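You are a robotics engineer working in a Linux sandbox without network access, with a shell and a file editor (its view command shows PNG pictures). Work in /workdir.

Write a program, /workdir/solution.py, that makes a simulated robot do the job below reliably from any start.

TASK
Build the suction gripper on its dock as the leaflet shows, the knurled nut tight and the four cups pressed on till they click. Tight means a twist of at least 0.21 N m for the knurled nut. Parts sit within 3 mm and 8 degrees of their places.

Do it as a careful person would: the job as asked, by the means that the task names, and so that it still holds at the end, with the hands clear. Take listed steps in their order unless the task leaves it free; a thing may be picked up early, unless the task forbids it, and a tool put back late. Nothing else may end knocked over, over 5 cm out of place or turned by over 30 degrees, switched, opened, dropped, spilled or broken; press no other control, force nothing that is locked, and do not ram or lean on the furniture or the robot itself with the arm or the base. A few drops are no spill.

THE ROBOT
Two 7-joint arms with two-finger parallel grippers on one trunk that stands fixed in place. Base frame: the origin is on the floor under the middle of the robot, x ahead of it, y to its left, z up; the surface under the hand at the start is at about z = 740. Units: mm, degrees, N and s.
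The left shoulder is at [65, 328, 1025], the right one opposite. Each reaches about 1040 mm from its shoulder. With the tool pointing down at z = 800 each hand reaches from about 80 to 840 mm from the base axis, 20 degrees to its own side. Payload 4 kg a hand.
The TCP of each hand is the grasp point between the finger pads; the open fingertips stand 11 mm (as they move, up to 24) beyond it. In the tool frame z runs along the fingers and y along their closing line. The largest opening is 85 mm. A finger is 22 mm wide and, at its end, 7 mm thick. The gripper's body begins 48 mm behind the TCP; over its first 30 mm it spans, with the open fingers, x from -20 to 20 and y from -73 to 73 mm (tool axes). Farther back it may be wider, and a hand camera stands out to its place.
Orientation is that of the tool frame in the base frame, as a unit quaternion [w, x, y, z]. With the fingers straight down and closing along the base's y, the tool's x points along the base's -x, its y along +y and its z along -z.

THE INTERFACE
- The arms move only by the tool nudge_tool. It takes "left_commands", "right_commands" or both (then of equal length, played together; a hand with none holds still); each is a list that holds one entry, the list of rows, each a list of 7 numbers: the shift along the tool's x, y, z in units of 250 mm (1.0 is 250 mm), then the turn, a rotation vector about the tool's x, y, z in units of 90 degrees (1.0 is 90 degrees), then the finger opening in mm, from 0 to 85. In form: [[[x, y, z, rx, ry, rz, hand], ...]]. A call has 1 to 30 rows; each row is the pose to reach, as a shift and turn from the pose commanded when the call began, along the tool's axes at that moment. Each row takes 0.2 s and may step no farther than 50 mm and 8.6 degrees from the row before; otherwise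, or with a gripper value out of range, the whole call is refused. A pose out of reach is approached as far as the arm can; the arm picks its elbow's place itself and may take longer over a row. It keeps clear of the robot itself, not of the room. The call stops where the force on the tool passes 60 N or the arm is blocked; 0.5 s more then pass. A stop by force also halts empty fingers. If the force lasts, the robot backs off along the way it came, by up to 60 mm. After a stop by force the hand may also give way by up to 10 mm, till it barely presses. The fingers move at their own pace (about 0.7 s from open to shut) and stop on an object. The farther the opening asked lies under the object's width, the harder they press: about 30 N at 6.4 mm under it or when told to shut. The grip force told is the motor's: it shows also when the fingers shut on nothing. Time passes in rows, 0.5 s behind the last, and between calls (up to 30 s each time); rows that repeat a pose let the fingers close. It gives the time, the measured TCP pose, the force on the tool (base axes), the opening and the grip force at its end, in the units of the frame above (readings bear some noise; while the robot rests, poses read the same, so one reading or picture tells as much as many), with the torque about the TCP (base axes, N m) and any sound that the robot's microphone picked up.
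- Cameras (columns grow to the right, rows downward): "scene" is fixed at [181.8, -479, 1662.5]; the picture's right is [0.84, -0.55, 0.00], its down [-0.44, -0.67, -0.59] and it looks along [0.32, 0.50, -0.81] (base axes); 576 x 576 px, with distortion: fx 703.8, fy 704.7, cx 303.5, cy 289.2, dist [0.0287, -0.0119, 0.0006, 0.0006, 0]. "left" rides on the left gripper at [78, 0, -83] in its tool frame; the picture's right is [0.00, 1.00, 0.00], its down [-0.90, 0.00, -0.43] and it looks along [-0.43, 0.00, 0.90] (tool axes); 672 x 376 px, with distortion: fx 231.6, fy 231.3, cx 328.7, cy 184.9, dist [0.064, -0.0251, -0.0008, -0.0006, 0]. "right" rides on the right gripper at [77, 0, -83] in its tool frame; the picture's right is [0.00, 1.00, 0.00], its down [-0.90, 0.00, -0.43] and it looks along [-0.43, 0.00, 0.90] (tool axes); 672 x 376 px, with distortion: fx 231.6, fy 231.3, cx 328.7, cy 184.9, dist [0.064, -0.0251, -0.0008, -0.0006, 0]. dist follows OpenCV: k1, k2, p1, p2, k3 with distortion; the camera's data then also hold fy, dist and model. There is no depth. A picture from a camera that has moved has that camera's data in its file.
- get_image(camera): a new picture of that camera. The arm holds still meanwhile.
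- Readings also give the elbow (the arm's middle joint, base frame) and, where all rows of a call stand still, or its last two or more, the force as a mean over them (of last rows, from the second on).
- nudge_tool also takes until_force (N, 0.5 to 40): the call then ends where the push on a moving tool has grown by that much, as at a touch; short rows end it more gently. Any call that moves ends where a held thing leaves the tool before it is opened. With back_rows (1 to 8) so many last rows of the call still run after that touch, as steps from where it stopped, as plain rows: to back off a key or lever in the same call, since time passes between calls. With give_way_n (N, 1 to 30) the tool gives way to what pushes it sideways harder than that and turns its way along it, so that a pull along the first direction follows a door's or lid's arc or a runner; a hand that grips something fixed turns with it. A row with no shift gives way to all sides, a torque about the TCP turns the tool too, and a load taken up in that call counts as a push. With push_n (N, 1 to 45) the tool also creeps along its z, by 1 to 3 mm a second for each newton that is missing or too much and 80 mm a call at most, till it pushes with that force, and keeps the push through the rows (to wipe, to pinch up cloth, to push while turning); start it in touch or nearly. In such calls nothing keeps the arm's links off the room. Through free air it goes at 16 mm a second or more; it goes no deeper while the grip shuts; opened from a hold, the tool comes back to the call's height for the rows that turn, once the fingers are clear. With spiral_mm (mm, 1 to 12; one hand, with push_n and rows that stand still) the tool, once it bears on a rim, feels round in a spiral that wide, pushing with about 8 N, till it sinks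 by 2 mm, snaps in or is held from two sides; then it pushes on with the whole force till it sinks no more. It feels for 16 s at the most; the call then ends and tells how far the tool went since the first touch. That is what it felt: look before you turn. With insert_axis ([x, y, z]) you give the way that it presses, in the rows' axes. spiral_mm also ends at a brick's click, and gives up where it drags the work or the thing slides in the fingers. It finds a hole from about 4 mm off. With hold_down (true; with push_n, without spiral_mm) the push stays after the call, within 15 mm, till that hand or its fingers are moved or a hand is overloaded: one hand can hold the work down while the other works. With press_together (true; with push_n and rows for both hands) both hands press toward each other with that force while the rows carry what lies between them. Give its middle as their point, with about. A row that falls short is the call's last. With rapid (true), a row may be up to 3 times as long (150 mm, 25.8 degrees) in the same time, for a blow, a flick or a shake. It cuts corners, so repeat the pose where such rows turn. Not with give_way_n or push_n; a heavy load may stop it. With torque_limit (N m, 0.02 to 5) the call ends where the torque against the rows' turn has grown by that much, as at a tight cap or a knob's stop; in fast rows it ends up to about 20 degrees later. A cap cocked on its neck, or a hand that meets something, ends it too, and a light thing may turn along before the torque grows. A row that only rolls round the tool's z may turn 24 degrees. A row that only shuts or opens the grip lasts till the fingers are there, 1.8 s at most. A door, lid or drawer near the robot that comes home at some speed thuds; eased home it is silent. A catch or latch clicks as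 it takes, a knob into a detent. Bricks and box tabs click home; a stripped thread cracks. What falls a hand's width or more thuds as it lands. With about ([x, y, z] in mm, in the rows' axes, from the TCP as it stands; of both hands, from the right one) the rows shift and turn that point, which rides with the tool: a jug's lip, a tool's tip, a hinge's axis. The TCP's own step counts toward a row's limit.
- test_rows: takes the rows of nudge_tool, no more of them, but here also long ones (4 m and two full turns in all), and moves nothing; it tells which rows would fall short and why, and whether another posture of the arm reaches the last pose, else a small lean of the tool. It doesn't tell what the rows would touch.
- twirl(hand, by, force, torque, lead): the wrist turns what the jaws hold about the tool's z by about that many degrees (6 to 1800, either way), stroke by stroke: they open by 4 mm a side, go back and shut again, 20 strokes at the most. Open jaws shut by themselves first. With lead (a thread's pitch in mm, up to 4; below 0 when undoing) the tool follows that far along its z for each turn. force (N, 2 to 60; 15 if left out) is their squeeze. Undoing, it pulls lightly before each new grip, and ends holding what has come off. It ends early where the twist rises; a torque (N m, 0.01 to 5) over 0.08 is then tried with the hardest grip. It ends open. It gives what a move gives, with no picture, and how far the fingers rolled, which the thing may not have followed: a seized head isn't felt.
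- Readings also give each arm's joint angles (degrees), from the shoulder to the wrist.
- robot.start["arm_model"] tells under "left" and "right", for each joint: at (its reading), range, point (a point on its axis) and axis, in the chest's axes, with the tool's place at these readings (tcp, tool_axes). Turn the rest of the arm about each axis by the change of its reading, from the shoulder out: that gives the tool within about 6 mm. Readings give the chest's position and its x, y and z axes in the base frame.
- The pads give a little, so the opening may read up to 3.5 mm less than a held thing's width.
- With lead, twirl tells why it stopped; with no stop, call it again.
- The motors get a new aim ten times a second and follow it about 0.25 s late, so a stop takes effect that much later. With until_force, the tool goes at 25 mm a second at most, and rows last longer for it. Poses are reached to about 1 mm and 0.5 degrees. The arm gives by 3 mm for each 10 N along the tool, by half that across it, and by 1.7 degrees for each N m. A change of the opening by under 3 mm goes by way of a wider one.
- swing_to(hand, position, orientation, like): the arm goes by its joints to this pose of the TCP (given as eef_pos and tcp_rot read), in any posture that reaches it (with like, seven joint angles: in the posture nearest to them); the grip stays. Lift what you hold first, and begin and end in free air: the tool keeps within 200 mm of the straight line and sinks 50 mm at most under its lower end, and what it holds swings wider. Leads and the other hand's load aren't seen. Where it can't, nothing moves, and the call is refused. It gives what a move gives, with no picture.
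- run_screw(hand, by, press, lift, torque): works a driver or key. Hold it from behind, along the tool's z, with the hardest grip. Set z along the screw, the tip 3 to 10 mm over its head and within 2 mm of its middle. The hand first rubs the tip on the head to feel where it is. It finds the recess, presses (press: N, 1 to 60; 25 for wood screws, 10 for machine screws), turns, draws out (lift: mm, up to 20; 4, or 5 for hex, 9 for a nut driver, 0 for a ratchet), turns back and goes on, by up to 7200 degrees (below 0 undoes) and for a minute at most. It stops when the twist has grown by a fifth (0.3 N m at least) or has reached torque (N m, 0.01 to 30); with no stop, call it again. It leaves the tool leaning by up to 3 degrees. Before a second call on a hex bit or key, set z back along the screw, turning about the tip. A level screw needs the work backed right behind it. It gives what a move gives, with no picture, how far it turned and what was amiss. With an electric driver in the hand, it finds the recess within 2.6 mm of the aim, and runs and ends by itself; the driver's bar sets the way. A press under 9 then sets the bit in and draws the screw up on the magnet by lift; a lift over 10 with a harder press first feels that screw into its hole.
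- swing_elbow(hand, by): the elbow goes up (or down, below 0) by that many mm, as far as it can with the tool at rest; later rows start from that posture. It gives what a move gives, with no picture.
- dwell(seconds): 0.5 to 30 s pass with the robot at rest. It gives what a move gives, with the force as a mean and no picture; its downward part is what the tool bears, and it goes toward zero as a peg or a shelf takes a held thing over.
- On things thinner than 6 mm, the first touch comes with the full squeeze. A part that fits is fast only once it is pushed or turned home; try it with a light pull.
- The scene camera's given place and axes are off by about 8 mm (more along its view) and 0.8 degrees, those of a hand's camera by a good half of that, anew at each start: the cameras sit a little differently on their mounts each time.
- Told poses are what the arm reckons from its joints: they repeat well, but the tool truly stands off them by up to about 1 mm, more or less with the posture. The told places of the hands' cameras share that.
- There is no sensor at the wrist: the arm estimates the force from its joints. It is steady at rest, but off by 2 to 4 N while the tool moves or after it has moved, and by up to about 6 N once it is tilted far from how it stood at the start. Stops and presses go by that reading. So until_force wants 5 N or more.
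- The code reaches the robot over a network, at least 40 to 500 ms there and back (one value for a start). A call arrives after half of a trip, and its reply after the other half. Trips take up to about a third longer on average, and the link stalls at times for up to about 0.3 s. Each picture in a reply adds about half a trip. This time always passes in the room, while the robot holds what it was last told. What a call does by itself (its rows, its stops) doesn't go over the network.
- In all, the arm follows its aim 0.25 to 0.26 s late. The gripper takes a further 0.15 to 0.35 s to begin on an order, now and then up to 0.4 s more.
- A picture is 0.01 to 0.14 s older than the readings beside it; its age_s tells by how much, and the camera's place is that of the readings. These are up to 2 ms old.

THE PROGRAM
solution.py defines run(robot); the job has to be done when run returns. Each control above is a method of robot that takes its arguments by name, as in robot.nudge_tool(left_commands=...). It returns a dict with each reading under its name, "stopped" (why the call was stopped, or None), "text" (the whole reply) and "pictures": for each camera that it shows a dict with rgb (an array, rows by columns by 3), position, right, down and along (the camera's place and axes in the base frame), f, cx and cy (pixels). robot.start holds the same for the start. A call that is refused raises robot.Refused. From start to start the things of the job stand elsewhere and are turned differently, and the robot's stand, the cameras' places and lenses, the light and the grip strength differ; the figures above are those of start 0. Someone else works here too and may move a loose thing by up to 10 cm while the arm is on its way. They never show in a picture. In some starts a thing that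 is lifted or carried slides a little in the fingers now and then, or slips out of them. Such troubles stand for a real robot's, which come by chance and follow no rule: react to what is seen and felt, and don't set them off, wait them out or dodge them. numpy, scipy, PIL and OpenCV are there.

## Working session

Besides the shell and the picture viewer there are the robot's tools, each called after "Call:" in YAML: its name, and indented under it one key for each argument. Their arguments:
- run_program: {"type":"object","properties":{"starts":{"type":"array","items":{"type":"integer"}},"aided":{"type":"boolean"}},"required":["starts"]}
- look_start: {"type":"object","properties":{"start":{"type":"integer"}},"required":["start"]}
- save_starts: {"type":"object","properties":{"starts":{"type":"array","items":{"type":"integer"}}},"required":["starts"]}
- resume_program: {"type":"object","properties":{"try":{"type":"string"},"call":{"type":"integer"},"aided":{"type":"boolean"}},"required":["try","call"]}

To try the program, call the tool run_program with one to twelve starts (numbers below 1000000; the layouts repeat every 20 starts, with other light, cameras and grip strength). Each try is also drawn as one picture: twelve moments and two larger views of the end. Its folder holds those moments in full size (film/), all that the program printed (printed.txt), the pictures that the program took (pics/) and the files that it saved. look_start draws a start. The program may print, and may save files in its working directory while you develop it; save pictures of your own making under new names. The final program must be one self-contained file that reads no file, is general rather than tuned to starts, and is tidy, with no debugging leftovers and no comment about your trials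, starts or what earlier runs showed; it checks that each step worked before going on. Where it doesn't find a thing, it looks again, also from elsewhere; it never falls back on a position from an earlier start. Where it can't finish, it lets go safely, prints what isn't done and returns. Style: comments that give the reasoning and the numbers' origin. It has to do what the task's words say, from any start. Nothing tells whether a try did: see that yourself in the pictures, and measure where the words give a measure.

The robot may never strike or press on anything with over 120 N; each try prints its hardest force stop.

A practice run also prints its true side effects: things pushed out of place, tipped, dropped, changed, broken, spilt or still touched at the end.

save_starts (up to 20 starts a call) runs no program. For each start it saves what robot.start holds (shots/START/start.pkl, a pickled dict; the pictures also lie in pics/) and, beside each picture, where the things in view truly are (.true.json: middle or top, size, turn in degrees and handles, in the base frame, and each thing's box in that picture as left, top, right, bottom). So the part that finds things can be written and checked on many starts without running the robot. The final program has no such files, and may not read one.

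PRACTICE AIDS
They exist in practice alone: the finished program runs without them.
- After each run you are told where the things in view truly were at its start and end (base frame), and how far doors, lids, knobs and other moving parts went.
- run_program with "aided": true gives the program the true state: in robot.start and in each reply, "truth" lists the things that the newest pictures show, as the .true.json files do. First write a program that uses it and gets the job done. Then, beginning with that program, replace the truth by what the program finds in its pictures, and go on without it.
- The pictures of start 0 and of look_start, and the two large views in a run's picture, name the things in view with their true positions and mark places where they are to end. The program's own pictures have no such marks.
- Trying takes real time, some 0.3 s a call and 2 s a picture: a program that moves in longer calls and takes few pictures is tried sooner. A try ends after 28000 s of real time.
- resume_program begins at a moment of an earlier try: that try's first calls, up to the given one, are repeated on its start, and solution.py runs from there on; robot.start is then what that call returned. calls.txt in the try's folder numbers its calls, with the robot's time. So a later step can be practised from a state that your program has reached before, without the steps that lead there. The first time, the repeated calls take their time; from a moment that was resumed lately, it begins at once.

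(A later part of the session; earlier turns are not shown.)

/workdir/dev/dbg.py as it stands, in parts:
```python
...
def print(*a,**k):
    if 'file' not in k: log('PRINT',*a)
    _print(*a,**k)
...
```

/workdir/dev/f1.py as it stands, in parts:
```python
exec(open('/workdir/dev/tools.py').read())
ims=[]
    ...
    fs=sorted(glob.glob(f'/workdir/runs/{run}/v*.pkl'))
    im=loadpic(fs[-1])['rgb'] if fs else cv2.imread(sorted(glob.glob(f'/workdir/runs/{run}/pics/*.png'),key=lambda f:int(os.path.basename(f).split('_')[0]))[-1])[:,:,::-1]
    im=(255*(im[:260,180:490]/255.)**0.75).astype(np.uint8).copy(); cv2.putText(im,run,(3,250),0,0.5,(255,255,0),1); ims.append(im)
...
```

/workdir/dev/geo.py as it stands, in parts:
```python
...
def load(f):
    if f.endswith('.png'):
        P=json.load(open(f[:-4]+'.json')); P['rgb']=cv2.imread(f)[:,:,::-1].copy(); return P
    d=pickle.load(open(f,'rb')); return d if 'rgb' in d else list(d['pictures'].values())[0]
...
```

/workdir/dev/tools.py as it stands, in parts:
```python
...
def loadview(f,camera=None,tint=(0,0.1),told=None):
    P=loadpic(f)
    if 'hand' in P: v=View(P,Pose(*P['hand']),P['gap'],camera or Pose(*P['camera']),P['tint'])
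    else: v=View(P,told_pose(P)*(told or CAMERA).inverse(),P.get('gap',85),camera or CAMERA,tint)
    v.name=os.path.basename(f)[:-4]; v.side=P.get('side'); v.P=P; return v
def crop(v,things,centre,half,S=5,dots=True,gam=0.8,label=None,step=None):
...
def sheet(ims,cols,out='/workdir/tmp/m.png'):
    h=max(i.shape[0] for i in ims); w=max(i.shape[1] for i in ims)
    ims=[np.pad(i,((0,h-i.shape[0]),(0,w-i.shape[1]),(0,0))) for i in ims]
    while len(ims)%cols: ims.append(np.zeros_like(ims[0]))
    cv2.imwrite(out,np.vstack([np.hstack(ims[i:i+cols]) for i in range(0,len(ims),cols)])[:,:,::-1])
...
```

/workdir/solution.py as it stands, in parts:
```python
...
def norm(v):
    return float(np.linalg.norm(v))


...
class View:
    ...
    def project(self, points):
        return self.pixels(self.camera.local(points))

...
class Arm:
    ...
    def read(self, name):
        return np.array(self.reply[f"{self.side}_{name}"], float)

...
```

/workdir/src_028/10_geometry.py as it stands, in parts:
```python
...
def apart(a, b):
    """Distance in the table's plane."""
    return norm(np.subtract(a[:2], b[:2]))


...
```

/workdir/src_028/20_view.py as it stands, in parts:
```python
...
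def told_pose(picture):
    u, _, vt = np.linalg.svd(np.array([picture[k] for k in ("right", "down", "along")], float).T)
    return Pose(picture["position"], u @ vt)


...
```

```bash
cd /workdir; cat dev/tools.py | head -60; grep -n "^def \|^class \|    def " solution.py
```

```text
import glob,pickle,json,sys,os,time
SRC=''.join(open(f).read()+'\n\n' for f in sorted(glob.glob('/workdir/'+os.environ.get('SRC','src')+'/*.py')))
exec(compile(SRC,'src','exec'))
np.set_printoptions(precision=2,suppress=True,linewidth=200)
def loadpic(f):
    if f.endswith('.png'):
        P=json.load(open(f[:-4]+'.json')); P['rgb']=cv2.imread(f)[:,:,::-1].copy(); return P
    d=pickle.load(open(f,'rb')); d=d if 'rgb' in d else list(d['pictures'].values())[0]
    if d['rgb'].ndim<3: d['rgb']=cv2.imdecode(d['rgb'],1)
    return d
def loadview(f,camera=None,tint=(0,0.1),told=None):
    P=loadpic(f)
    if 'hand' in P: v=View(P,Pose(*P['hand']),P['gap'],camera or Pose(*P['camera']),P['tint'])
    else: v=View(P,told_pose(P)*(told or CAMERA).inverse(),P.get('gap',85),camera or CAMERA,tint)
    v.name=os.path.basename(f)[:-4]; v.side=P.get('side'); v.P=P; return v
def crop(v,things,centre,half,S=5,dots=True,gam=0.8,label=None,step=None):
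    c=np.round(v.project(np.array(centre,float))).astype(int)
    M=np.array([[S,0,-S*(c[0]-half)],[0,S,-S*(c[1]-half)]],float); n=int(2*half*S)
    im=cv2.warpAffine(v.rgb,M,(n,n),flags=cv2.INTER_CUBIC); im=(255*(im/255.)**gam).astype(np.uint8)
    if dots:
        for sol,pose in things:
            p,_=sol.visible_edges(pose.local(v.eye),step or norm(v.eye-pose.p)/v.focal[0]*2.5)
            for u in (v.project(pose(p))-(c-half))*S:
                cv2.circle(im,(int(u[0]*16),int(u[1]*16)),14,(255,0,255),-1,cv2.LINE_AA,4)
    if label: cv2.putText(im,str(label),(3,14),0,0.5,(255,255,0),1)
    return im
def sheet(ims,cols,out='/workdir/tmp/m.png'):
    h=max(i.shape[0] for i in ims); w=max(i.shape[1] for i in ims)
    ims=[np.pad(i,((0,h-i.shape[0]),(0,w-i.shape[1]),(0,0))) for i in ims]
    while len(ims)%cols: ims.append(np.zeros_like(ims[0]))
    cv2.imwrite(out,np.vstack([np.hstack(ims[i:i+cols]) for i in range(0,len(ims),cols)])[:,:,::-1])
def survey_views(s):
    fs=sorted(glob.glob('/workdir/runs/0%s_start%d/v*.pkl'%('09' if s<10 else '10',s)))
    return [loadview(f,told=CAMERA.shifted((-2.45,0.7,3.85)) if s==18 and i<4 else None) for i,f in enumerate(fs)]
def truth(s):
    return json.load(open('/workdir/runs/0%s_start%d/truth.json'%('09' if s<10 else '10',s)))
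AB={'marker sleeve':'sleeve','bumper ring':'ring','manifold':'manifold','stem retainer':'retainer','bronze filter':'filter','cup stem':'stem','knurled nut':'nut','suction cup':'cup'}
def room_of(v,run):
    f=sorted(glob.glob(f'/workdir/runs/{run}/state*.pkl'))[0]; st=pickle.load(open(f,'rb'))
    r=Room(); r.inland=st['inland']; r.twist=v.P['twist']; r.things=[Thing(k,Pose(p,R)) for k,p,R in v.P['things']]
    r.mounted={next(s for s in STEPS if tuple(s)[:2]==k[:2]):r.things[i] for k,i in v.P['mounted'].items()}
    for t in r.things: t.merit=1.3
    return r
32:def turn_by(vector):
37:def turn(axis, degrees):
41:def turn_between(a, b):
46:def norm(v):
50:def unit(v):
55:def heading(v):
59:def towards(degrees):
63:def wrap(degrees, period=360.0):
67:def apart(a, b):
72:def at_height(p, z):
76:class Pose:
79:    def __init__(self, p, R=np.eye(3)):
82:    def __call__(self, points):
85:    def __mul__(self, other):
88:    def local(self, points):
91:    def inverse(self):
94:    def shifted(self, by):
98:    def axis(self):
102:    def yaw(self):
106:    def tilt(self):
110:def segment_points(a, b, step):
116:class Lathe:
119:    def __init__(self, outer, bore=(), at=(0, 0), hollow=False):
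123:    def inside(self, points, grow=0.0):
132:    def rings(self, profile, step):
138:    def edges(self, eye, step):
150:    def hulls(self):
155:    def skin(self, step):
164:class Block:
167:    def __init__(self, low, high, hollow=False):
171:    def inside(self, points, grow=0.0):
174:    def edges(self, eye, step):
179:    def hulls(self):
182:    def skin(self, step):
188:class Solid:
191:    def __init__(self, *pieces):
200:    def inside(self, points, grow=0.0):
209:    def hides(self, points, eye):
217:    def visible_edges(self, eye, step):
238:def fingertips(gap):
243:def finger_boxes(gap):
253:def hand_boxes(gap):
269:def told_pose(picture):
274:def tints(rgb):
280:def ramp(value, zero, one):
284:class View:
287:    def __init__(self, picture, hand, gap, camera, tint):
297:    def adjust(self, camera, tint):
315:    def eye(self):
318:    def pixels(self, points):
329:    def project(self, points):
332:    def on_level(self, uv, z):
341:    def holds(self, uv, margin=2):
344:    def pixel_size(self, point):
348:    def paint(self, hulls, corner=(0, 0), size=None):
358:    def cover(self, things):
367:    def face(self, fixture):
378:def disc(radius):
382:def grown(mask, pixels):
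386:def window(image, corner, size, outside=0):
391:def sample(image, uv):
400:def drawn_edges(view, solid, pose, cover):
413:def nearest_edges(view, uv, normals, reach):
426:def likeliest(targets, candidates, typical=None):
439:def grid(*axes):
443:def fit_edges(targets, spread, reaches=(3, 2, 1.5, 1), mount=None, start=None):
453:    def camera(view, x):
456:    def misses(x):
486:def cross_arms(half_width, inner, outer, height):
539:def seat_of(step, dock, twist):
545:class Thing:
548:    def __init__(self, kind, pose):
561:    def skin(self):
565:def resting(solid, middle, R, level):
570:def tipped(yaw, tilt):
583:def postures(kind):
593:def stencil(view, thing):
614:def best_views(views, thing, most=3):
616:    def sees(view):
623:class Room:
628:    def __init__(self):
634:    def one(self, kind):
637:    def others(self, *things):
640:    def replace(self, old, new):
644:    def loose(self):
647:    def seat(self, step):
650:    def mount(self, step):
653:    def exposed(self, step):
658:    def map_table(self, views):
674:    def fence_off_leaflet(self):
682:    def from_edge(self, points):
687:    def platforms(self, points):
699:    def deck(self):
704:    def misfit(self, part):
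710:    def evidence(self, view, colour, others):
728:    def outline(self, views, thing, others):
741:    def refine(self, views, thing, others, reaches=(4, 2.5, 1.5, 1), search=0):
747:        def place(x):
762:    def slide(self, view, gain, band_gain, kind, R, uv, level, reach):
778:    def explain(self, views, view, patch, kinds, others, floor=0):
808:    def patches(self, view, colour, least_area, floor):
823:    def discover(self, views, kinds, least_area, floor=0):
842:    def missing(self, kind):
845:    def discover_missing(self, views, groups=PARTS):
852:    def confirm(self, views, kinds, least_area):
862:    def refit_all(self, views):
870:    def update(self, view, part=None):
895:    def refit_gripper(self, view, step, in_front):
899:        def dock_at(x):
903:        def target(thing, place):
933:    def height_over_seat(self, view, step):
957:def best_of(things):
964:class Pads:
969:    def __init__(self, gap):
979:    def visible_edges(self, eye, step):
983:def pad_picture(views):
990:def pad_target(view):
994:def camera_from_pads(views, camera):
1012:def camera_from_things(views, camera, room):
1017:        def place(x, k=7 + 3 * i, pose=thing.pose):
1022:    def mount(x):
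1030:def table_tint(views):
1046:class Hitch(Exception):
1050:class Trouble(Exception):
1054:def pointing(yaw, lean=0.0):
1062:def yaw_and_lean(hand):
1066:def overhead(point, height, yaw=0.0, lean=25.4):
1072:class Arm:
1073:    def __init__(self, robot, side):
1085:    def call(self, control, **arguments):
1091:    def read(self, name):
1094:    def measured(self):
1099:    def opening(self):
1102:    def joints(self, pose):
1116:    def reaches(self, pose, spare=10):
1125:    def between(self, start, goal):
1134:    def steps(self, start, goal, pace):
1144:    def move(self, *goals, pace=45.0, rest=0, gap=None, **options):
1170:    def grip(self, gap):
1174:    def swing(self, goal):
1182:    def twisted(self):
1187:    def untwist(self):
1191:    def raise_elbow(self):
1197:    def picture(self):
1200:    def view(self, picture):
1205:    def look(self):
1210:    def sweep(self, poses):
1230:def underside(opening, width, lean):
1241:def hand_points(hand, opening, width):
1246:def clearance(points, opening):
1254:class Terrain:
1257:    def __init__(self, things):
1266:    def rise(self, points, margin):
1275:    def fit(self, points, most_rise=0.0):
1304:def part_axes(kind, yaw, tilt):
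1310:def all_holds(kind, angle):
1329:def clear_of_hand(kind, hold):
1337:def useful_holds(kind, lean, tilt, new_tilt):
1339:    def over_foot(hold, lean):
1357:def cheapest(plans):
1361:def upright_lean(held):
1366:class Planner:
1369:    def __init__(self, room, arms):
1375:    def effort(arm, hand):
1382:    def sides(part):
1394:    def picks(self, part, terrain, leans, turn_to=None):
1418:    def puts(self, pick, lean, yaws, place, terrain, most_rise):
1428:    def seating(self, pick, lean, step, terrain):
1435:    def mounting(self, part, step, things):
1446:    def free_spots(self, pick, terrain):
1455:        def strain(arm):
1468:    def leans(kind):
1472:    def setting_down(self, pick, lean, terrain, most_rise=HEADROOM + 0.5):
1483:    def putting_away(self, pick):
1490:    def rough_picks(self, part):
1506:    def fetching(self, part):
1528:    def puzzling(self, part):
1532:    def shifting(self, part):
1544:    def freeing(self, part):
1546:        def ease(*gone):
1557:    def clearing(self, radius):
1574:    def revised(self, plan):
1586:    def next_move(self, step):
1610:class Job:
1611:    def __init__(self, robot):
1620:    def body(self, arm, hand, gap):
1627:    def route(self, arm, goals, gap, terrain):
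1637:    def way(self, arm, goal, gap):
1649:    def go(self, arm, goal, gap=None):
1666:    def clear_pose(self, arm, hand, gap):
1672:    def survey(self):
1707:    def view_of(self, point, height, level=0):
1723:    def view_of_gripper(self, point):
1727:    def look_over(self, point, part=None):
1730:    def search(self, kinds, first=(), groups=None):
1755:    def sight(self, pick):
1765:    def take(self, pick):
1791:    def let_go(self, arm, opening, way_out=HOVER * Z):
1798:    def check_held(self, plan):
1817:    def carry(self, plan, goal):
1833:    def see_in_hand(self, view, lifted=True):
1842:        def held(x):
1849:        def fit_from(acrosses, downs, tips, spread):
1872:    def accept_hold(self):
1876:    def set_down(self, plan=None):
1902:    def aim(self, plan):
1925:    def lower(self, plan, seated, feel):
1934:        def down_to(leeway):
1951:    def tighten(self, seated):
1965:    def press_cup(self, step):
1979:    def settle(self, step, height, fastened):
1994:    def inspect(self, arm, step):
2004:    def check_gripper(self):
2022:    def insert(self, plan):
2040:    def next_plan(self, step):
2064:    def do(self, step):
2070:    def undone(self):
2073:    def build(self):
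2102:    def finish(self):
2118:def run(robot):
```

```bash
cd /workdir; cat > dev/g1.py <<'EOF'
exec(open('/workdir/dev/tools.py').read())
run=sys.argv[1]; centre=np.array(eval(sys.argv[2]),float); lo,hi=int(sys.argv[3]),int(sys.argv[4])
ims=[]
for f in sorted(glob.glob(f'/workdir/runs/{run}/pics/*.png'),key=lambda f:int(os.path.basename(f).split('_')[0])):
    n=int(os.path.basename(f).split('_')[0])
    if not lo<=n<=hi or 'scene' in f: continue
    v=loadview(f); d=norm(v.eye-centre); uv=v.project(centre)
    if d>300 or not (60<uv[0]<610 and 30<uv[1]<330) or np.dot(centre-v.eye,v.P['along'])<0: continue
    half=int(85*v.focal[0]/d); ims.append(cv2.resize(crop(v,[],centre,half,S=3,dots=False),(250,250))); cv2.putText(ims[-1],v.name,(3,14),0,0.5,(255,255,0),1)
print(len(ims)); sheet(ims[:25],5)
EOF
OMP_NUM_THREADS=1 python3 dev/g1.py 030_start253 "(587,-50,856)" 140 410; sed -n 1900,2129p solution.py
```

```text
24
    # ------------------------------------------------------------ putting a part on the dock

    def aim(self, plan):
        """Brings the part over its seat and sees both in one picture.

        Returns the plan, made anew if the part has slid, and the hand's pose that has the part on its seat.
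        """
        step = plan.step
        for _ in range(4):
            view = self.carry(plan, plan.put.shifted((TABLE + step.entry + 12 - (plan.put * self.held).p[2]) * Z))
            slid = self.see_in_hand(view)
            if slid < 3.5:
                seat = self.room.refit_gripper(view, step, [Thing(step.kind, view.hand * self.held)])
                seat, R = seat or self.room.seat(step), view.hand.R
                if step.kind not in ROUND:
                    R = turn(Z, wrap(seat.yaw - (view.hand * self.held).yaw, 90)) @ R
                return plan, Pose(seat.p - R @ self.held.p, R)
            self.accept_hold()
            lean = upright_lean(self.held)
            plan = slid < np.inf and abs(lean) < (3 if step.kind == "nut" else 35) and self.planner.seating(
                self.pick._replace(hand=view.hand), lean, step, Terrain(self.room.things))
            if not plan:
                break
        raise Hitch(f"the {step.kind} has slid in the fingers")

    def lower(self, plan, seated, feel):
        """Lowers the part as far as it is to be held, feeling round for its hole if asked to.

        Returns whether it got there. A cup that stays on the barb's ridge, 7 mm up, is pressed home later.
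        """
        arm, step = self.pick.arm, plan.step
        short = max((plan.put * self.pick.hold.part).p[2] - TABLE - step.seat, LET_GO.get(step.kind, 0))
        beyond = 3 if step.kind == "cup" else 0

        def down_to(leeway):
            off = arm.measured().p - seated.p - short * Z
            return norm(off[:2]) < 5 and -8 < off[2] < leeway

        arm.heard.discard("snap")
        arm.move(seated.shifted((step.entry - step.seat + 4) * Z), pace=5, rest=1)
        for force in (TOUCH, TOUCH + 6):
            arm.move(seated.shifted((short - beyond) * Z), pace=2.5, until_force=force)
            self.check_held(plan)
            if "snap" in arm.heard if step.kind == "cup" else down_to(3):
                return True
        leeway = {"nut": 4, "cup": 8.5}.get(step.kind, 3)
        if feel and not down_to(leeway):
            arm.move(rest=2, push_n=12, spiral_mm=4, insert_axis=(-arm.pose.R[2]).tolist())
            self.check_held(plan)
        return down_to(leeway)

    def tighten(self, seated):
        """Runs the nut down and tightens it. Returns whether the wrist has felt the torque, and then once more."""
        arm, height, felt = self.pick.arm, LET_GO["nut"], 0
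        for torque in NUT_TORQUES:
            arm.call(self.robot.twirl, hand=arm.side, by=1080 if height else 360, force=15, torque=torque, lead=PITCH)
            arm.pose, arm.gap = arm.measured(), arm.opening
            felt += "rose to the torque" in arm.reply["text"]
            if felt == 2:
                return True
            # The hand creeps up or down from stroke to stroke, so it is set back to the nut's height.
            height = max(height - PITCH * arm.reply["fingers rolled"] / 360, 0)
            arm.move(Pose(at_height(arm.pose.p, seated.p[2] + height), arm.pose.R), pace=2.5, rest=1)
        return False

    def press_cup(self, step):
        """Presses on the cup's top with the fingertips nearly shut. Returns whether it is down."""
        top = self.room.seat(step)(SHAPES["cup"].height * Z)
        poses = [Pose(top - fingertips(8) * R[:, 2], R)
                 for R in (pointing(yaw, lean) for lean in (0, 12) for yaw in range(-60, 61, 30))]
        arm, down = min(itertools.product(self.arms, poses),
                        key=lambda way: Planner.effort(*way) + yaw_and_lean(way[1])[1] / 12)
        self.go(arm, down.shifted(25 * Z), 8)
        arm.heard.discard("snap")
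        arm.move(down.shifted(-6 * Z), pace=2.5, until_force=20)
        pressed = "snap" in arm.heard or arm.measured().p[2] < down.p[2] + 2
        self.let_go(arm, 8)
        return pressed

    def settle(self, step, height, fastened):
        """Deals with a part that is seen at this height over its seat. One that is lodged counts as loose again.

        fastened tells whether a cup has clicked or the nut has been tightened.
        """
        if step.kind == "cup":
            if not fastened and not self.press_cup(step):
                raise Trouble("a cup does not click")
        elif step.kind == "nut" and fastened and height > 6:
            raise Trouble("the nut got tight before it was down")
        elif height > 6 or step.kind == "nut" and not fastened:
            self.room.things.append(Thing(step.kind, self.room.seat(step).shifted(height * Z)))
            return
        self.room.mount(step)

    def inspect(self, arm, step):
        """Looks whether the part that has just been let go is home."""
        fastened = step.kind == "nut" or step.kind == "cup" and "snap" in arm.heard
        height = self.room.height_over_seat(arm.look(), step)
        if height is None and not fastened:
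            self.search((step.kind,), [self.room.seat(step).p])
        # A part that went on as it should and is nowhere else to be found is there after all.
        if self.room.missing(step.kind):
            self.settle(step, height or 0.0, fastened)

    def check_gripper(self):
        """Looks at the ports from above. A part that a second look misses too is to be put on again."""
        room = self.room
        view = self.view_of_gripper(room.one("dock").middle)
        for arm in self.arms:
            arm.heard.discard("thud")
        room.update(view)
        for step in reversed(STEPS):
            if not room.exposed(step) or room.height_over_seat(view, step) is not None:
                continue
            second = self.view_of_gripper(room.seat(step).p)
            if room.height_over_seat(second, step) is None:
                room.replace(room.mounted.pop(step), None)
                room.discover_missing([view, second])
                self.search((step.kind,))
                if room.missing(step.kind):
                    room.mount(step)

    def insert(self, plan):
        """Puts the part in hand on the dock, lets go, and makes sure that it is home."""
        arm, step, opening = self.pick.arm, plan.step, self.pick.hold.opening
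        for attempt in range(3):
            plan, seated = self.aim(plan)
            if self.lower(plan, seated, feel=attempt > 0):
                break
        else:
            raise Hitch(f"the {step.kind} does not go on")
        if step.kind == "nut" and not self.tighten(seated):
            raise Trouble("the nut does not get tight")
        self.let_go(arm, opening)
        self.inspect(arm, step)
        if step not in self.room.mounted:
            raise Hitch(f"the {step.kind} is not on its seat")

    # ------------------------------------------------------------ step by step

    def next_plan(self, step):
        """The next move towards the step, planned from a close look at the part that is to be taken."""
        plan = None
        for looks in range(6):
            if not any(part.kind == step.kind for part in self.room.loose()):
                self.search((step.kind,))
            plan = plan or self.planner.next_move(step)
            if not plan:
                for arm in self.arms:
                    arm.barred.clear()
                for part in self.room.loose():
                    if part.kind == step.kind and part in self.room.things:
                        self.look_over(part.middle, part)
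                self.search(ZONES)
                raise Hitch(f"no {step.kind} is to be seen where a hand can get at it")
            pick = plan.pick
            self.sight(pick)
            plan = self.planner.revised(plan)
            # A look from where the hand will grip is the surest, so a changed plan gets another.
            if plan and (looks >= 2 or plan.pick.arm is pick.arm and apart(plan.pick.hand.p, pick.arm.pose.p) < 30
                         and norm(turn_between(plan.pick.hand.R, pick.hand.R)) < 50):
                return plan
        raise Hitch(f"the pictures of the {pick.part.kind} do not agree")

    def do(self, step):
        """Makes one move towards the step: takes a part and puts it on the dock or on a better spot."""
        plan = self.next_plan(step)
        self.take(plan.pick)
        (self.insert if plan.step else self.set_down)(plan)

    def undone(self):
        return [step for step in STEPS if step not in self.room.mounted]

    def build(self):
        """Works through the leaflet, always at the first step that is not done."""
        hitches, in_doubt = Counter(), False
        for _ in range(MOST_MOVES):
            step = (self.undone() or STEPS[-1:])[0]
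            try:
                if self.pick:
                    self.set_down()
                elif in_doubt or any("thud" in arm.heard for arm in self.arms):
                    self.check_gripper()
                    in_doubt = False
                elif self.undone():
                    self.do(step)
                    # What is in the ports is checked once all four are filled, before the next parts cover it.
                    in_doubt = step.port is not None and all(later.kind != step.kind for later in self.undone())
                else:
                    return
            except (Hitch, self.robot.Refused) as hitch:
                hitches[step] += 1
                if hitches[step] > MOST_HITCHES:
                    raise Trouble(str(hitch)) from hitch
                print(f"Trying again: {hitch}.")
                in_doubt = True
                if hitches[step] == 3:
                    # The fault may lie with what has been taken for a part, so others are looked for.
                    self.room.doubted += [part for part in self.room.loose()
                                          if part.kind == step.kind or self.planner.puzzling(part)]
        raise Trouble("the parts do not stay where they are put")

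    def finish(self):
        """Sets down what is still in hand, right below if there is no better place, and parks the hands."""
        failures = (Hitch, Trouble, self.robot.Refused)
        with contextlib.suppress(*failures):
            if self.pick:
                self.set_down()
        with contextlib.suppress(*failures):
            if self.pick:
                arm = self.pick.arm
                arm.move(Pose(at_height(arm.pose.p, TABLE), arm.pose.R), pace=5, until_force=TOUCH)
                self.let_go(arm, self.pick.hold.opening)
        for arm in self.arms:
            with contextlib.suppress(*failures):
                self.go(arm, arm.park, 85)


def run(robot):
    job = Job(robot)
    try:
        job.survey()
        job.build()
    except (Hitch, Trouble, robot.Refused) as trouble:
        print(f"Stopped: {trouble}.")
    finally:
        job.finish()
    left = Counter(step.kind for step in job.undone())
    print("Not done: " + ", ".join(f"{count} x {kind}" for kind, count in left.items()) if left else
          "The gripper is built.")
```

View /workdir/tmp/m.png

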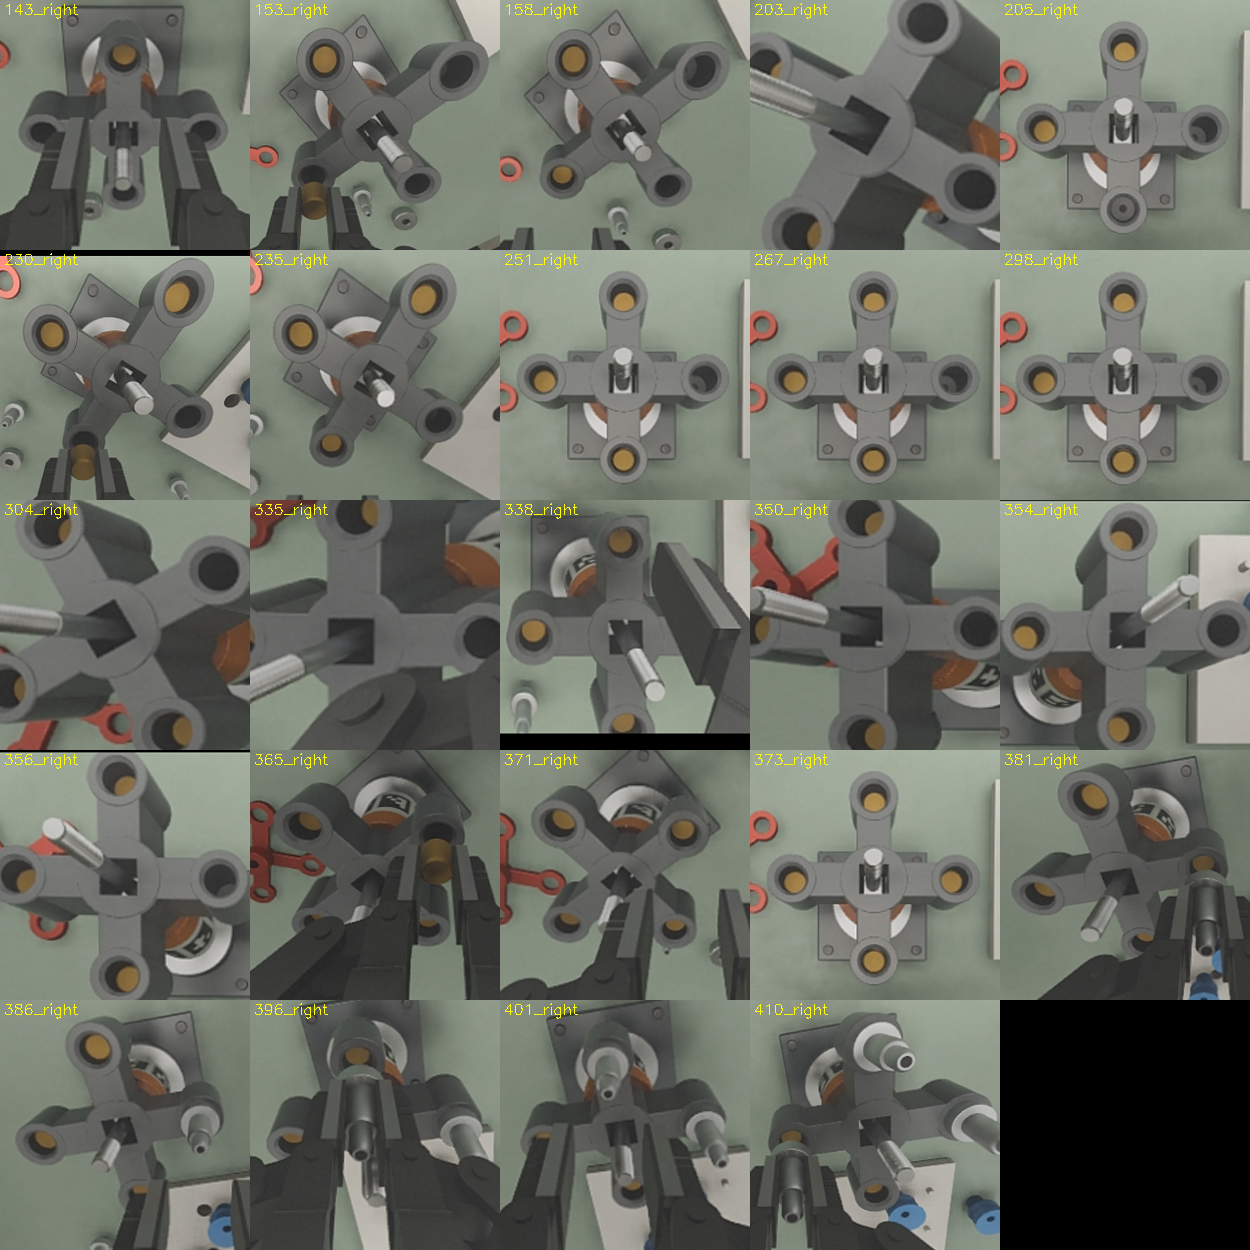

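```bash
cd /workdir; cat > dev/g2.py <<'EOF'
# for each run: the overhead view of the dock in which most bronze shows at the ports
exec(open('/workdir/dev/tools.py').read())
D={0:(487,150),1:(587,-50),2:(487,-50),3:(487,100),5:(537,50),6:(537,150),8:(487,50),9:(537,100),14:(487,50),7:(537,50),10:(637,100),13:(587,-50)}
ims=[]
for run in sys.argv[1:]:
    fs=sorted(glob.glob(f'/workdir/runs/{run}/pics/*.png'),key=lambda f:int(os.path.basename(f).split('_')[0]))
    last=json.load(open(fs[-1][:-4]+'.json'))
    eye=np.array(last['position']); best=(-1,None,None)
    for f in fs[:-1]:
        if 'scene' in f: continue
        P=json.load(open(f[:-4]+'.json'))
        if np.array(P['along'])[2]>-0.97 or apart(np.array(P['position']),eye)>75 or P['position'][2]<1000: continue
        im=cv2.imread(f)[:,:,::-1]; w=im[0:280,180:490].astype(float)
        hsv=cv2.cvtColor(im[0:280,180:490].copy(),cv2.COLOR_RGB2HSV)
        m=((hsv[...,0]>=13)&(hsv[...,0]<=26)&(hsv[...,1]>120)).astype(np.uint8)
        m=cv2.morphologyEx(m,cv2.MORPH_OPEN,np.ones((4,4)))
        n,l,s,c=cv2.connectedComponentsWithStats(m); k=int(((s[1:,4]>50)&(np.hypot(*(c[1:]-(150,140)).T)<85)).sum())
        if k>=best[0]: best=(k,im,os.path.basename(f))
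    im=(255*(best[1][35:245,225:435]/255.)**0.75).astype(np.uint8).copy(); cv2.putText(im,run[9:]+' '+best[2][:3],(3,204),0,0.45,(255,255,0),1); ims.append(im); print(run,best[0],best[2])
sheet(ims,6)
EOF
cd runs; OMP_NUM_THREADS=1 python3 ../dev/g2.py 029_* 030_*; cp /workdir/tmp/m.png /workdir/tmp/filters.png
python3 - <<'EOF'
import cv2,numpy as np,glob
ims=[]
for n in (161,163,167,169,174,177,182,185,189,193,198,239,247,254,258,264,270,274,277,281,284,289,294,301):
    im=cv2.imread(glob.glob(f'/workdir/runs/030_start253/pics/{n:03d}_*.png')[0])[110:330,220:440]
    im=(255*(im/255.)**0.75).astype(np.uint8).copy(); cv2.putText(im,str(n),(3,14),0,0.5,(0,255,255),1); ims.append(im)
cv2.imwrite('/workdir/tmp/miss.png',np.vstack([np.hstack(ims[i:i+6]) for i in range(0,24,6)]))
EOF
```

```text
029_start100 4 186_left.png
029_start104 4 157_left.png
029_start107 4 200_right.png
029_start110 4 212_right.png
029_start111 4 161_right.png
029_start112 4 251_left.png
029_start113 4 249_right.png
029_start115 4 258_left.png
029_start116 3 202_left.png
029_start117 4 191_right.png
029_start118 4 189_right.png
029_start119 4 214_right.png
030_start221 4 188_right.png
030_start222 4 164_right.png
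030_start223 4 156_right.png
030_start225 4 221_right.png
030_start226 4 189_right.png
030_start228 4 200_right.png
030_start229 4 201_right.png
030_start234 4 203_right.png
030_start240 4 187_left.png
030_start247 4 200_right.png
030_start250 4 224_left.png
030_start253 4 373_right.png
```

View /workdir/tmp/filters.png

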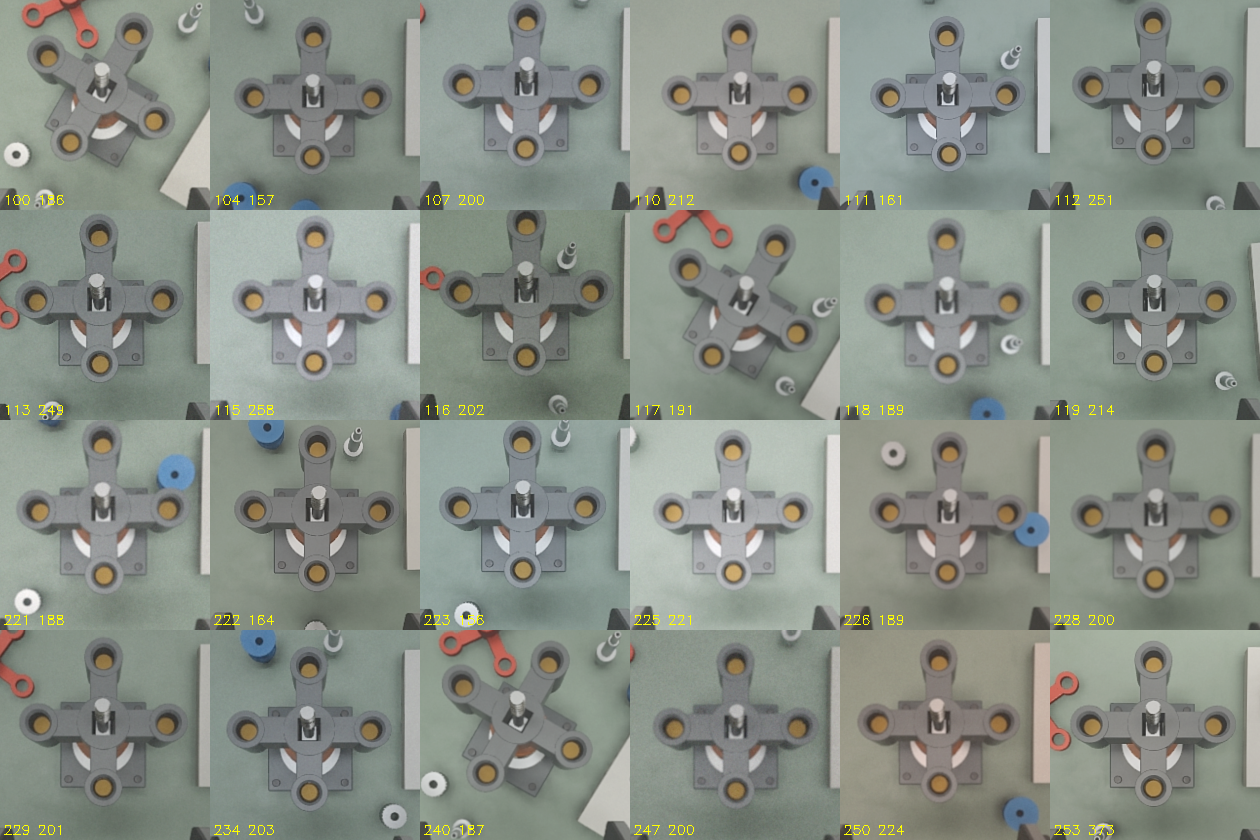

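View /workdir/tmp/miss.png

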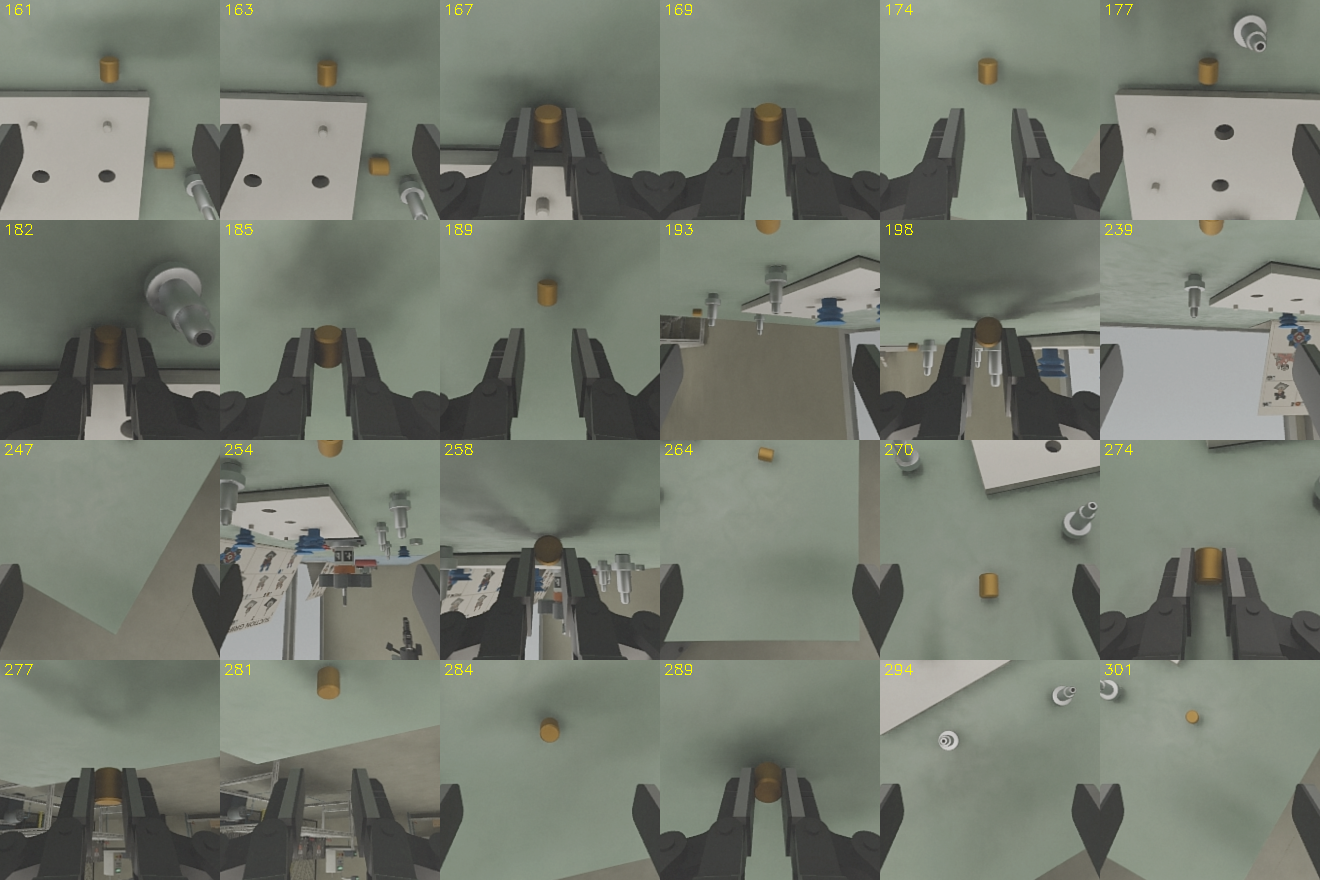

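```bash
cd /workdir; sed -n 1796,1899p solution.py; grep -n "MOST_HITCHES\|MOST_MOVES" solution.py | head; sed -n 1222,1352p solution.py
```

```text
        arm.move(arm.pose.shifted(way_out), pace=25, rest=2)

    def check_held(self, plan):
        """If the part is no longer between the fingers, it is looked for, first on the seats it may have hit."""
        pick, arm, dock = self.pick, self.pick.arm, self.room.one("dock")
        if (arm.grip(0) if arm.reply["stopped"] else arm.opening) > pick.hold.width - 8:
            return
        self.pick, self.held, fell_at, kind = None, None, arm.pose.p, pick.part.kind
        arm.heard.discard("snap")
        if plan.step and apart(fell_at, dock.middle) < 130:
            if plan.step.port is None:
                self.go(arm, self.clear_pose(arm, plan.put.shifted(HOVER * Z), pick.hold.opening), pick.hold.opening)
            view = arm.look() if plan.step.port is None else self.view_of_gripper(dock.middle)
            for step in self.undone():
                if step.kind == kind and self.room.missing(kind):
                    height = self.room.height_over_seat(view, step)
                    if height is not None:
                        self.settle(step, height, fastened=False)
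        self.search((kind,), [fell_at])
        raise Hitch(f"the {kind} slipped out of the fingers")

    def carry(self, plan, goal):
        """Takes the part in hand to the goal and returns a picture of it there."""
        arm = self.pick.arm
        far = apart(arm.pose.p, goal.p)
        try:
            # It stays low for most of the way, so that it does not fall far if it slips.
            if far > 230 and goal.p[2] > arm.pose.p[2] + 90:
                near = arm.between(arm.pose, goal)(1 - 160 / far)
                near = self.clear_pose(arm, Pose(at_height(near.p, arm.pose.p[2] + 45), near.R), 0)
                if arm.reaches(near):
                    self.go(arm, near)
            self.go(arm, goal)
        finally:
            self.check_held(plan)
        return arm.look()

    def see_in_hand(self, view, lifted=True):
        """Finds how the part sits in the fingers.

        Returns how far its ends are from where the plan has them, or infinity if it can't be made out.
        """
        hold, solid, before = self.pick.hold, self.pick.part.solid, self.held
        down = -view.hand.R[2]
        across = np.cross(Y, down)

        def held(x):
            return (Pose(hold.contact + x[0] * across + x[1] * Y + x[2] * down, turn_by((0, x[3], x[4])))
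                    * before.shifted(-hold.contact))

        targets = [(view, solid, lambda x: view.hand * held(x), view.cover([]))]
        spread = np.array([0.7, 0.4, 0.5, 1.2, 1e-3 if self.pick.part.kind in ROUND else 1])

        def fit_from(acrosses, downs, tips, spread):
            starts = grid(acrosses, [0], downs, tips, [0])
            start = likeliest(targets, starts, np.mean(tips) * np.eye(5)[3])
            return fit_edges(targets, spread, (3, 2, 2, 1.5, 1), start=start)

        # One picture tells across from down but poorly, so only what can have happened is tried, the simplest
        # first. On the table the part may stand off to a side. In the air it may sink, or tip if it is knocked.
        x, support = fit_edges(targets, spread)
        if lifted:
            rivals = [(fit_from([0], np.arange(-3, 14, 0.5), [0], spread * [0.4, 1, 2, 0.3, 1]), 0.04)]
            rivals += [(fit_from([0], np.arange(-6, 14), tip + np.arange(-15, 16, 3), 1.5 * spread), 0.15)
                       for tip in ([0] if max(support, rivals[0][0][1]) > 0.8 * self.plainness else range(-90, 91, 30))]
        else:
            rivals = [(fit_from(np.arange(-15, 15.1, 0.75), [0], [0], 1.5 * spread), 0.15)]
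        x, support = max([((x, support), 0), *rivals], key=lambda entry: entry[0][1] - entry[1])[0]
        if not lifted:
            self.plainness = support
        if support < 0.45 * self.plainness:
            return np.inf
        self.held = held(x)
        ends = np.array([0 * Z, solid.height * Z])
        return float(np.linalg.norm(self.held(ends) - hold.part(ends), axis=1).max())

    def accept_hold(self):
        """Plans on with the part as it sits in the fingers now."""
        self.pick = self.pick._replace(hold=self.pick.hold._replace(part=self.held))

    def set_down(self, plan=None):
        """Puts the part in hand on the table, where the plan has it or else on the nearest free spot."""
        arm, kind, solid = self.pick.arm, self.pick.part.kind, self.pick.part.solid
        for _ in range(3):
            if not plan:
                self.accept_hold()
                plan = self.planner.putting_away(self.pick)
            if not plan:
                raise Trouble(f"there is no place to set the {kind} down")
            put = plan.put
            view = self.carry(plan, put.shifted(35 * Z))
            if self.pick.rough or not 4 < self.see_in_hand(view) < np.inf:
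                break
            plan = None
        hand = hand_points(put, self.pick.hold.opening, self.pick.hold.width)
        rise = max(TABLE + 0.3 - Thing(kind, put * self.held).foot, Terrain(self.room.things).rise(hand, 2) - 1)
        arm.move(put.shifted(rise * Z), pace=4, rest=1, until_force=TOUCH)
        there = Thing(kind, arm.measured() * self.held)
        tilt = min(LOOKS[kind].tilts, key=lambda tilt: abs(tilt - there.pose.tilt))
        there = self.room.replace(None, Thing(kind, resting(solid, there.middle, tipped(there.yaw, tilt), TABLE)))
        self.let_go(arm, self.pick.hold.opening)
        self.room.update(arm.look(), there)
        self.search((kind,), [there.middle])

1603:MOST_MOVES, MOST_HITCHES = 90, 8  # in all, for 17 parts that may each need shifting; and for one step
2076:        for _ in range(MOST_MOVES):
2092:                if hitches[step] > MOST_HITCHES:
# ---------------------------------------------------------------- room for the hand

HEADROOM = 3.0  # under the hand; heights are known to about 1 mm
HOVER = 70.0  # over a grasp, where the camera has the part and its neighbours in sight
MARGINS = {9: 0.0, 5: 0.4, 3: 1.2, 2: 2.5}  # room beside the hand in mm, and the cost of having no more


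@cache
def underside(opening, width, lean):
    """Points on what faces down of a hand that shuts from the opening to the width, at yaw 0."""
    # The parts behind the fingers are given 3 mm more, since a small turn of the hand moves them.
    fingers = [Block(*box) for gap in (opening, width) for box in finger_boxes(gap)]
    body = [Block(low - 3, high + 3) for low, high in hand_boxes(opening)[len(fingers) // 2:]]
    points = np.vstack([block.skin(3) for block in fingers] + [block.skin(6) for block in body])
    R = pointing(0, lean)
    covered = np.any([block.inside(points - R[2], 0.01) for block in fingers + body], 0)
    return points[~covered] @ R.T


def hand_points(hand, opening, width):
    yaw, lean = yaw_and_lean(hand)
    return underside(round(opening), round(width), round(lean)) @ turn(Z, yaw).T + hand.p


def clearance(points, opening):
    """How near points (in the tool's frame) are to the space that the hand sweeps as it comes in and shuts."""
    boxes = hand_boxes(opening)
    boxes[0, 0, 1], boxes[:, 0, 2] = -opening / 2, -np.inf
    boxes[0, 1, 2] = boxes[1, 1, 2] = fingertips(0)
    return min(np.maximum(low - points, points - high).max(1).min(initial=np.inf) for low, high in boxes)


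class Terrain:
    """The height of the things over each square millimetre of the table."""

    def __init__(self, things):
        self.maps = {0: np.zeros(np.multiply(Room.CELLS, int(Room.CELL)), np.uint8)}
        hulls = [hull for thing in things if thing.kind != "leaflet" for hull in thing.hulls]
        for leaflet in (thing for thing in things if thing.kind == "leaflet"):
            hulls += [leaflet.pose(Block((0, -215, z), (2, 215, z + 5)).corners) for z in range(0, 305, 5)]
        for hull in sorted(hulls, key=lambda hull: hull[:, 2].max()):
            outline = cv2.convexHull(np.int32((hull[:, 1::-1] - Room.CORNER[::-1]) * 16))
            cv2.fillConvexPoly(self.maps[0], outline, int(min(round(hull[:, 2].max() - TABLE), 255)), shift=4)

    def rise(self, points, margin):
        """How far the points have to rise to have headroom over all that lies within the margin beside them."""
        if margin not in self.maps:
            self.maps[margin] = cv2.dilate(self.maps[0], disc(margin))
        heights = self.maps[margin]
        row, column = (points[:, :2] - (Room.CORNER - 0.5)).astype(int).T
        below = heights.take(row * heights.shape[1] + column, mode="clip")
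        return float((below - points[:, 2]).max()) + TABLE + HEADROOM

    def fit(self, points, most_rise=0.0):
        """The cost of coming straight down to the points or a little short of them, and how far short."""
        options = []
        for margin, cost in reversed(MARGINS.items()):
            rise = max(self.rise(points, margin), 0)
            if rise > most_rise + 0.01:
                break
            options.append((cost + 0.08 * rise, rise))
        return min(options, default=(np.inf, 0))


# ---------------------------------------------------------------- ways to hold a part

# Stretches of a part's axis beside which the pads can bear: from, to, the width there, and the opening that
# passes over the part with about 5 mm a side. The crosses are taken at the hub, between their arms.
ZONES = {"sleeve": [(0, 46, 50, 60)], "ring": [(0, 18.7, 54, 64)], "manifold": [(2, 31, 52.8, 66)],
         "filter": [(0, 18, 16, 26)], "stem": [(16, 38, 14, 25), (8, 16, 23.2, 33)],
         "retainer": [(5, 17.5, 28.2, 39)], "nut": [(0, 14.6, 31, 41)],
         "cup": [(30, 35.5, 41, 50), (17, 24.8, 36.4, 50)]}
# How far over its seat a part may be let go: the palm meets the rod, or the fingers the manifold, before the
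# part is home, and it slides down the column or the port from there. The nut is held only till its thread starts.
SLIDES = {"sleeve": 42, "ring": 24, "filter": 22, "nut": 9}

Hold = namedtuple("Hold", "part contact width opening cost")  # part: its pose in the hand
# way_out: from the grasp to where the hand hovers. rough: the part may turn as the fingers shut on it.
Pick = namedtuple("Pick", "cost arm part hand hold way_out rough", defaults=(HOVER * Z, False))
Plan = namedtuple("Plan", "cost pick put step")  # put: the hand's pose at the end; step: None on the table


def part_axes(kind, yaw, tilt):
    """A part's axes when its y or its diagonal lies along the closing line of a hand at this yaw."""
    return tipped(yaw, tilt) @ turn(Z, 0 if kind in ROUND else 45)


@cache
def all_holds(kind, angle):
    """The holds, best first, in which the hand's lean and the part's tilt add up to the angle."""
    R, holds = pointing(0).T @ part_axes(kind, 0, angle), []
    shifts = np.array([(x, 0, z) for x in np.arange(-21, 22, 1.5) for z in np.arange(-25, 25, 1.0)])
    for first, last, width, opening in ZONES[kind]:
        along = np.linspace(first, last, 41)
        origins = shifts + fingertips(width) * Z - (first + last) / 2 * R[:, 2]
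        line = origins[:, None] + along[:, None] * R[:, 2] - fingertips(width) * Z
        on_pad = (np.abs(line[..., 0]) < 10) & (line[..., 2] < -1) & (line[..., 2] > -36)
        for origin, points, on in zip(origins, line, on_pad):
            borne = on.mean() * (last - first)
            if borne >= 5:
                # Good is a long line of contact, near the pad's middle line and 11 mm behind its tip.
                x, _, z = points[on].mean(0)
                holds.append(Hold(Pose(origin, R), np.array([x, 0, z + fingertips(width)]), width, opening,
                                  4 / borne + abs(x) / 7 + abs(z + 11) / 15))
    return sorted(holds, key=lambda hold: hold.cost)


def clear_of_hand(kind, hold):
    """Whether nothing of the part but where it is gripped comes within 1 mm of the hand."""
    skin = hold.part(SHAPES[kind].skin)
    boxes = hand_boxes(hold.width + (1 if kind in ROUND else 3))[:, :, None] + np.array([[[-1, 0, -1]], [[1, 0, 1]]])
    return not np.all((skin > boxes[:, 0]) & (skin < boxes[:, 1]), -1).any()


@cache
def useful_holds(kind, lean, tilt, new_tilt):
    """The best hold that keeps the hand off the table before and after, and others higher up or to a side."""
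    def over_foot(hold, lean):
        R = pointing(0, lean)
        foot = (hold.part.p + SHAPES[kind].points @ hold.part.R.T) @ R[2]
        return underside(round(hold.opening), round(hold.width), round(lean))[:, 2].min() - foot.min()

    found, least = [], {-1: HEADROOM, 0: HEADROOM, 1: HEADROOM}
    for hold in all_holds(kind, lean + tilt):
        side = int(np.clip(hold.contact[0] / 4, -1, 1))
        if over_foot(hold, lean) >= least[side] and over_foot(hold, lean + tilt - new_tilt) >= 0 \
                and (kind in ROUND or not side) and clear_of_hand(kind, hold):
            found.append(hold)
            least[side] = over_foot(hold, lean) + max(1.9, SHAPES[kind].height / 15)
    return found
```

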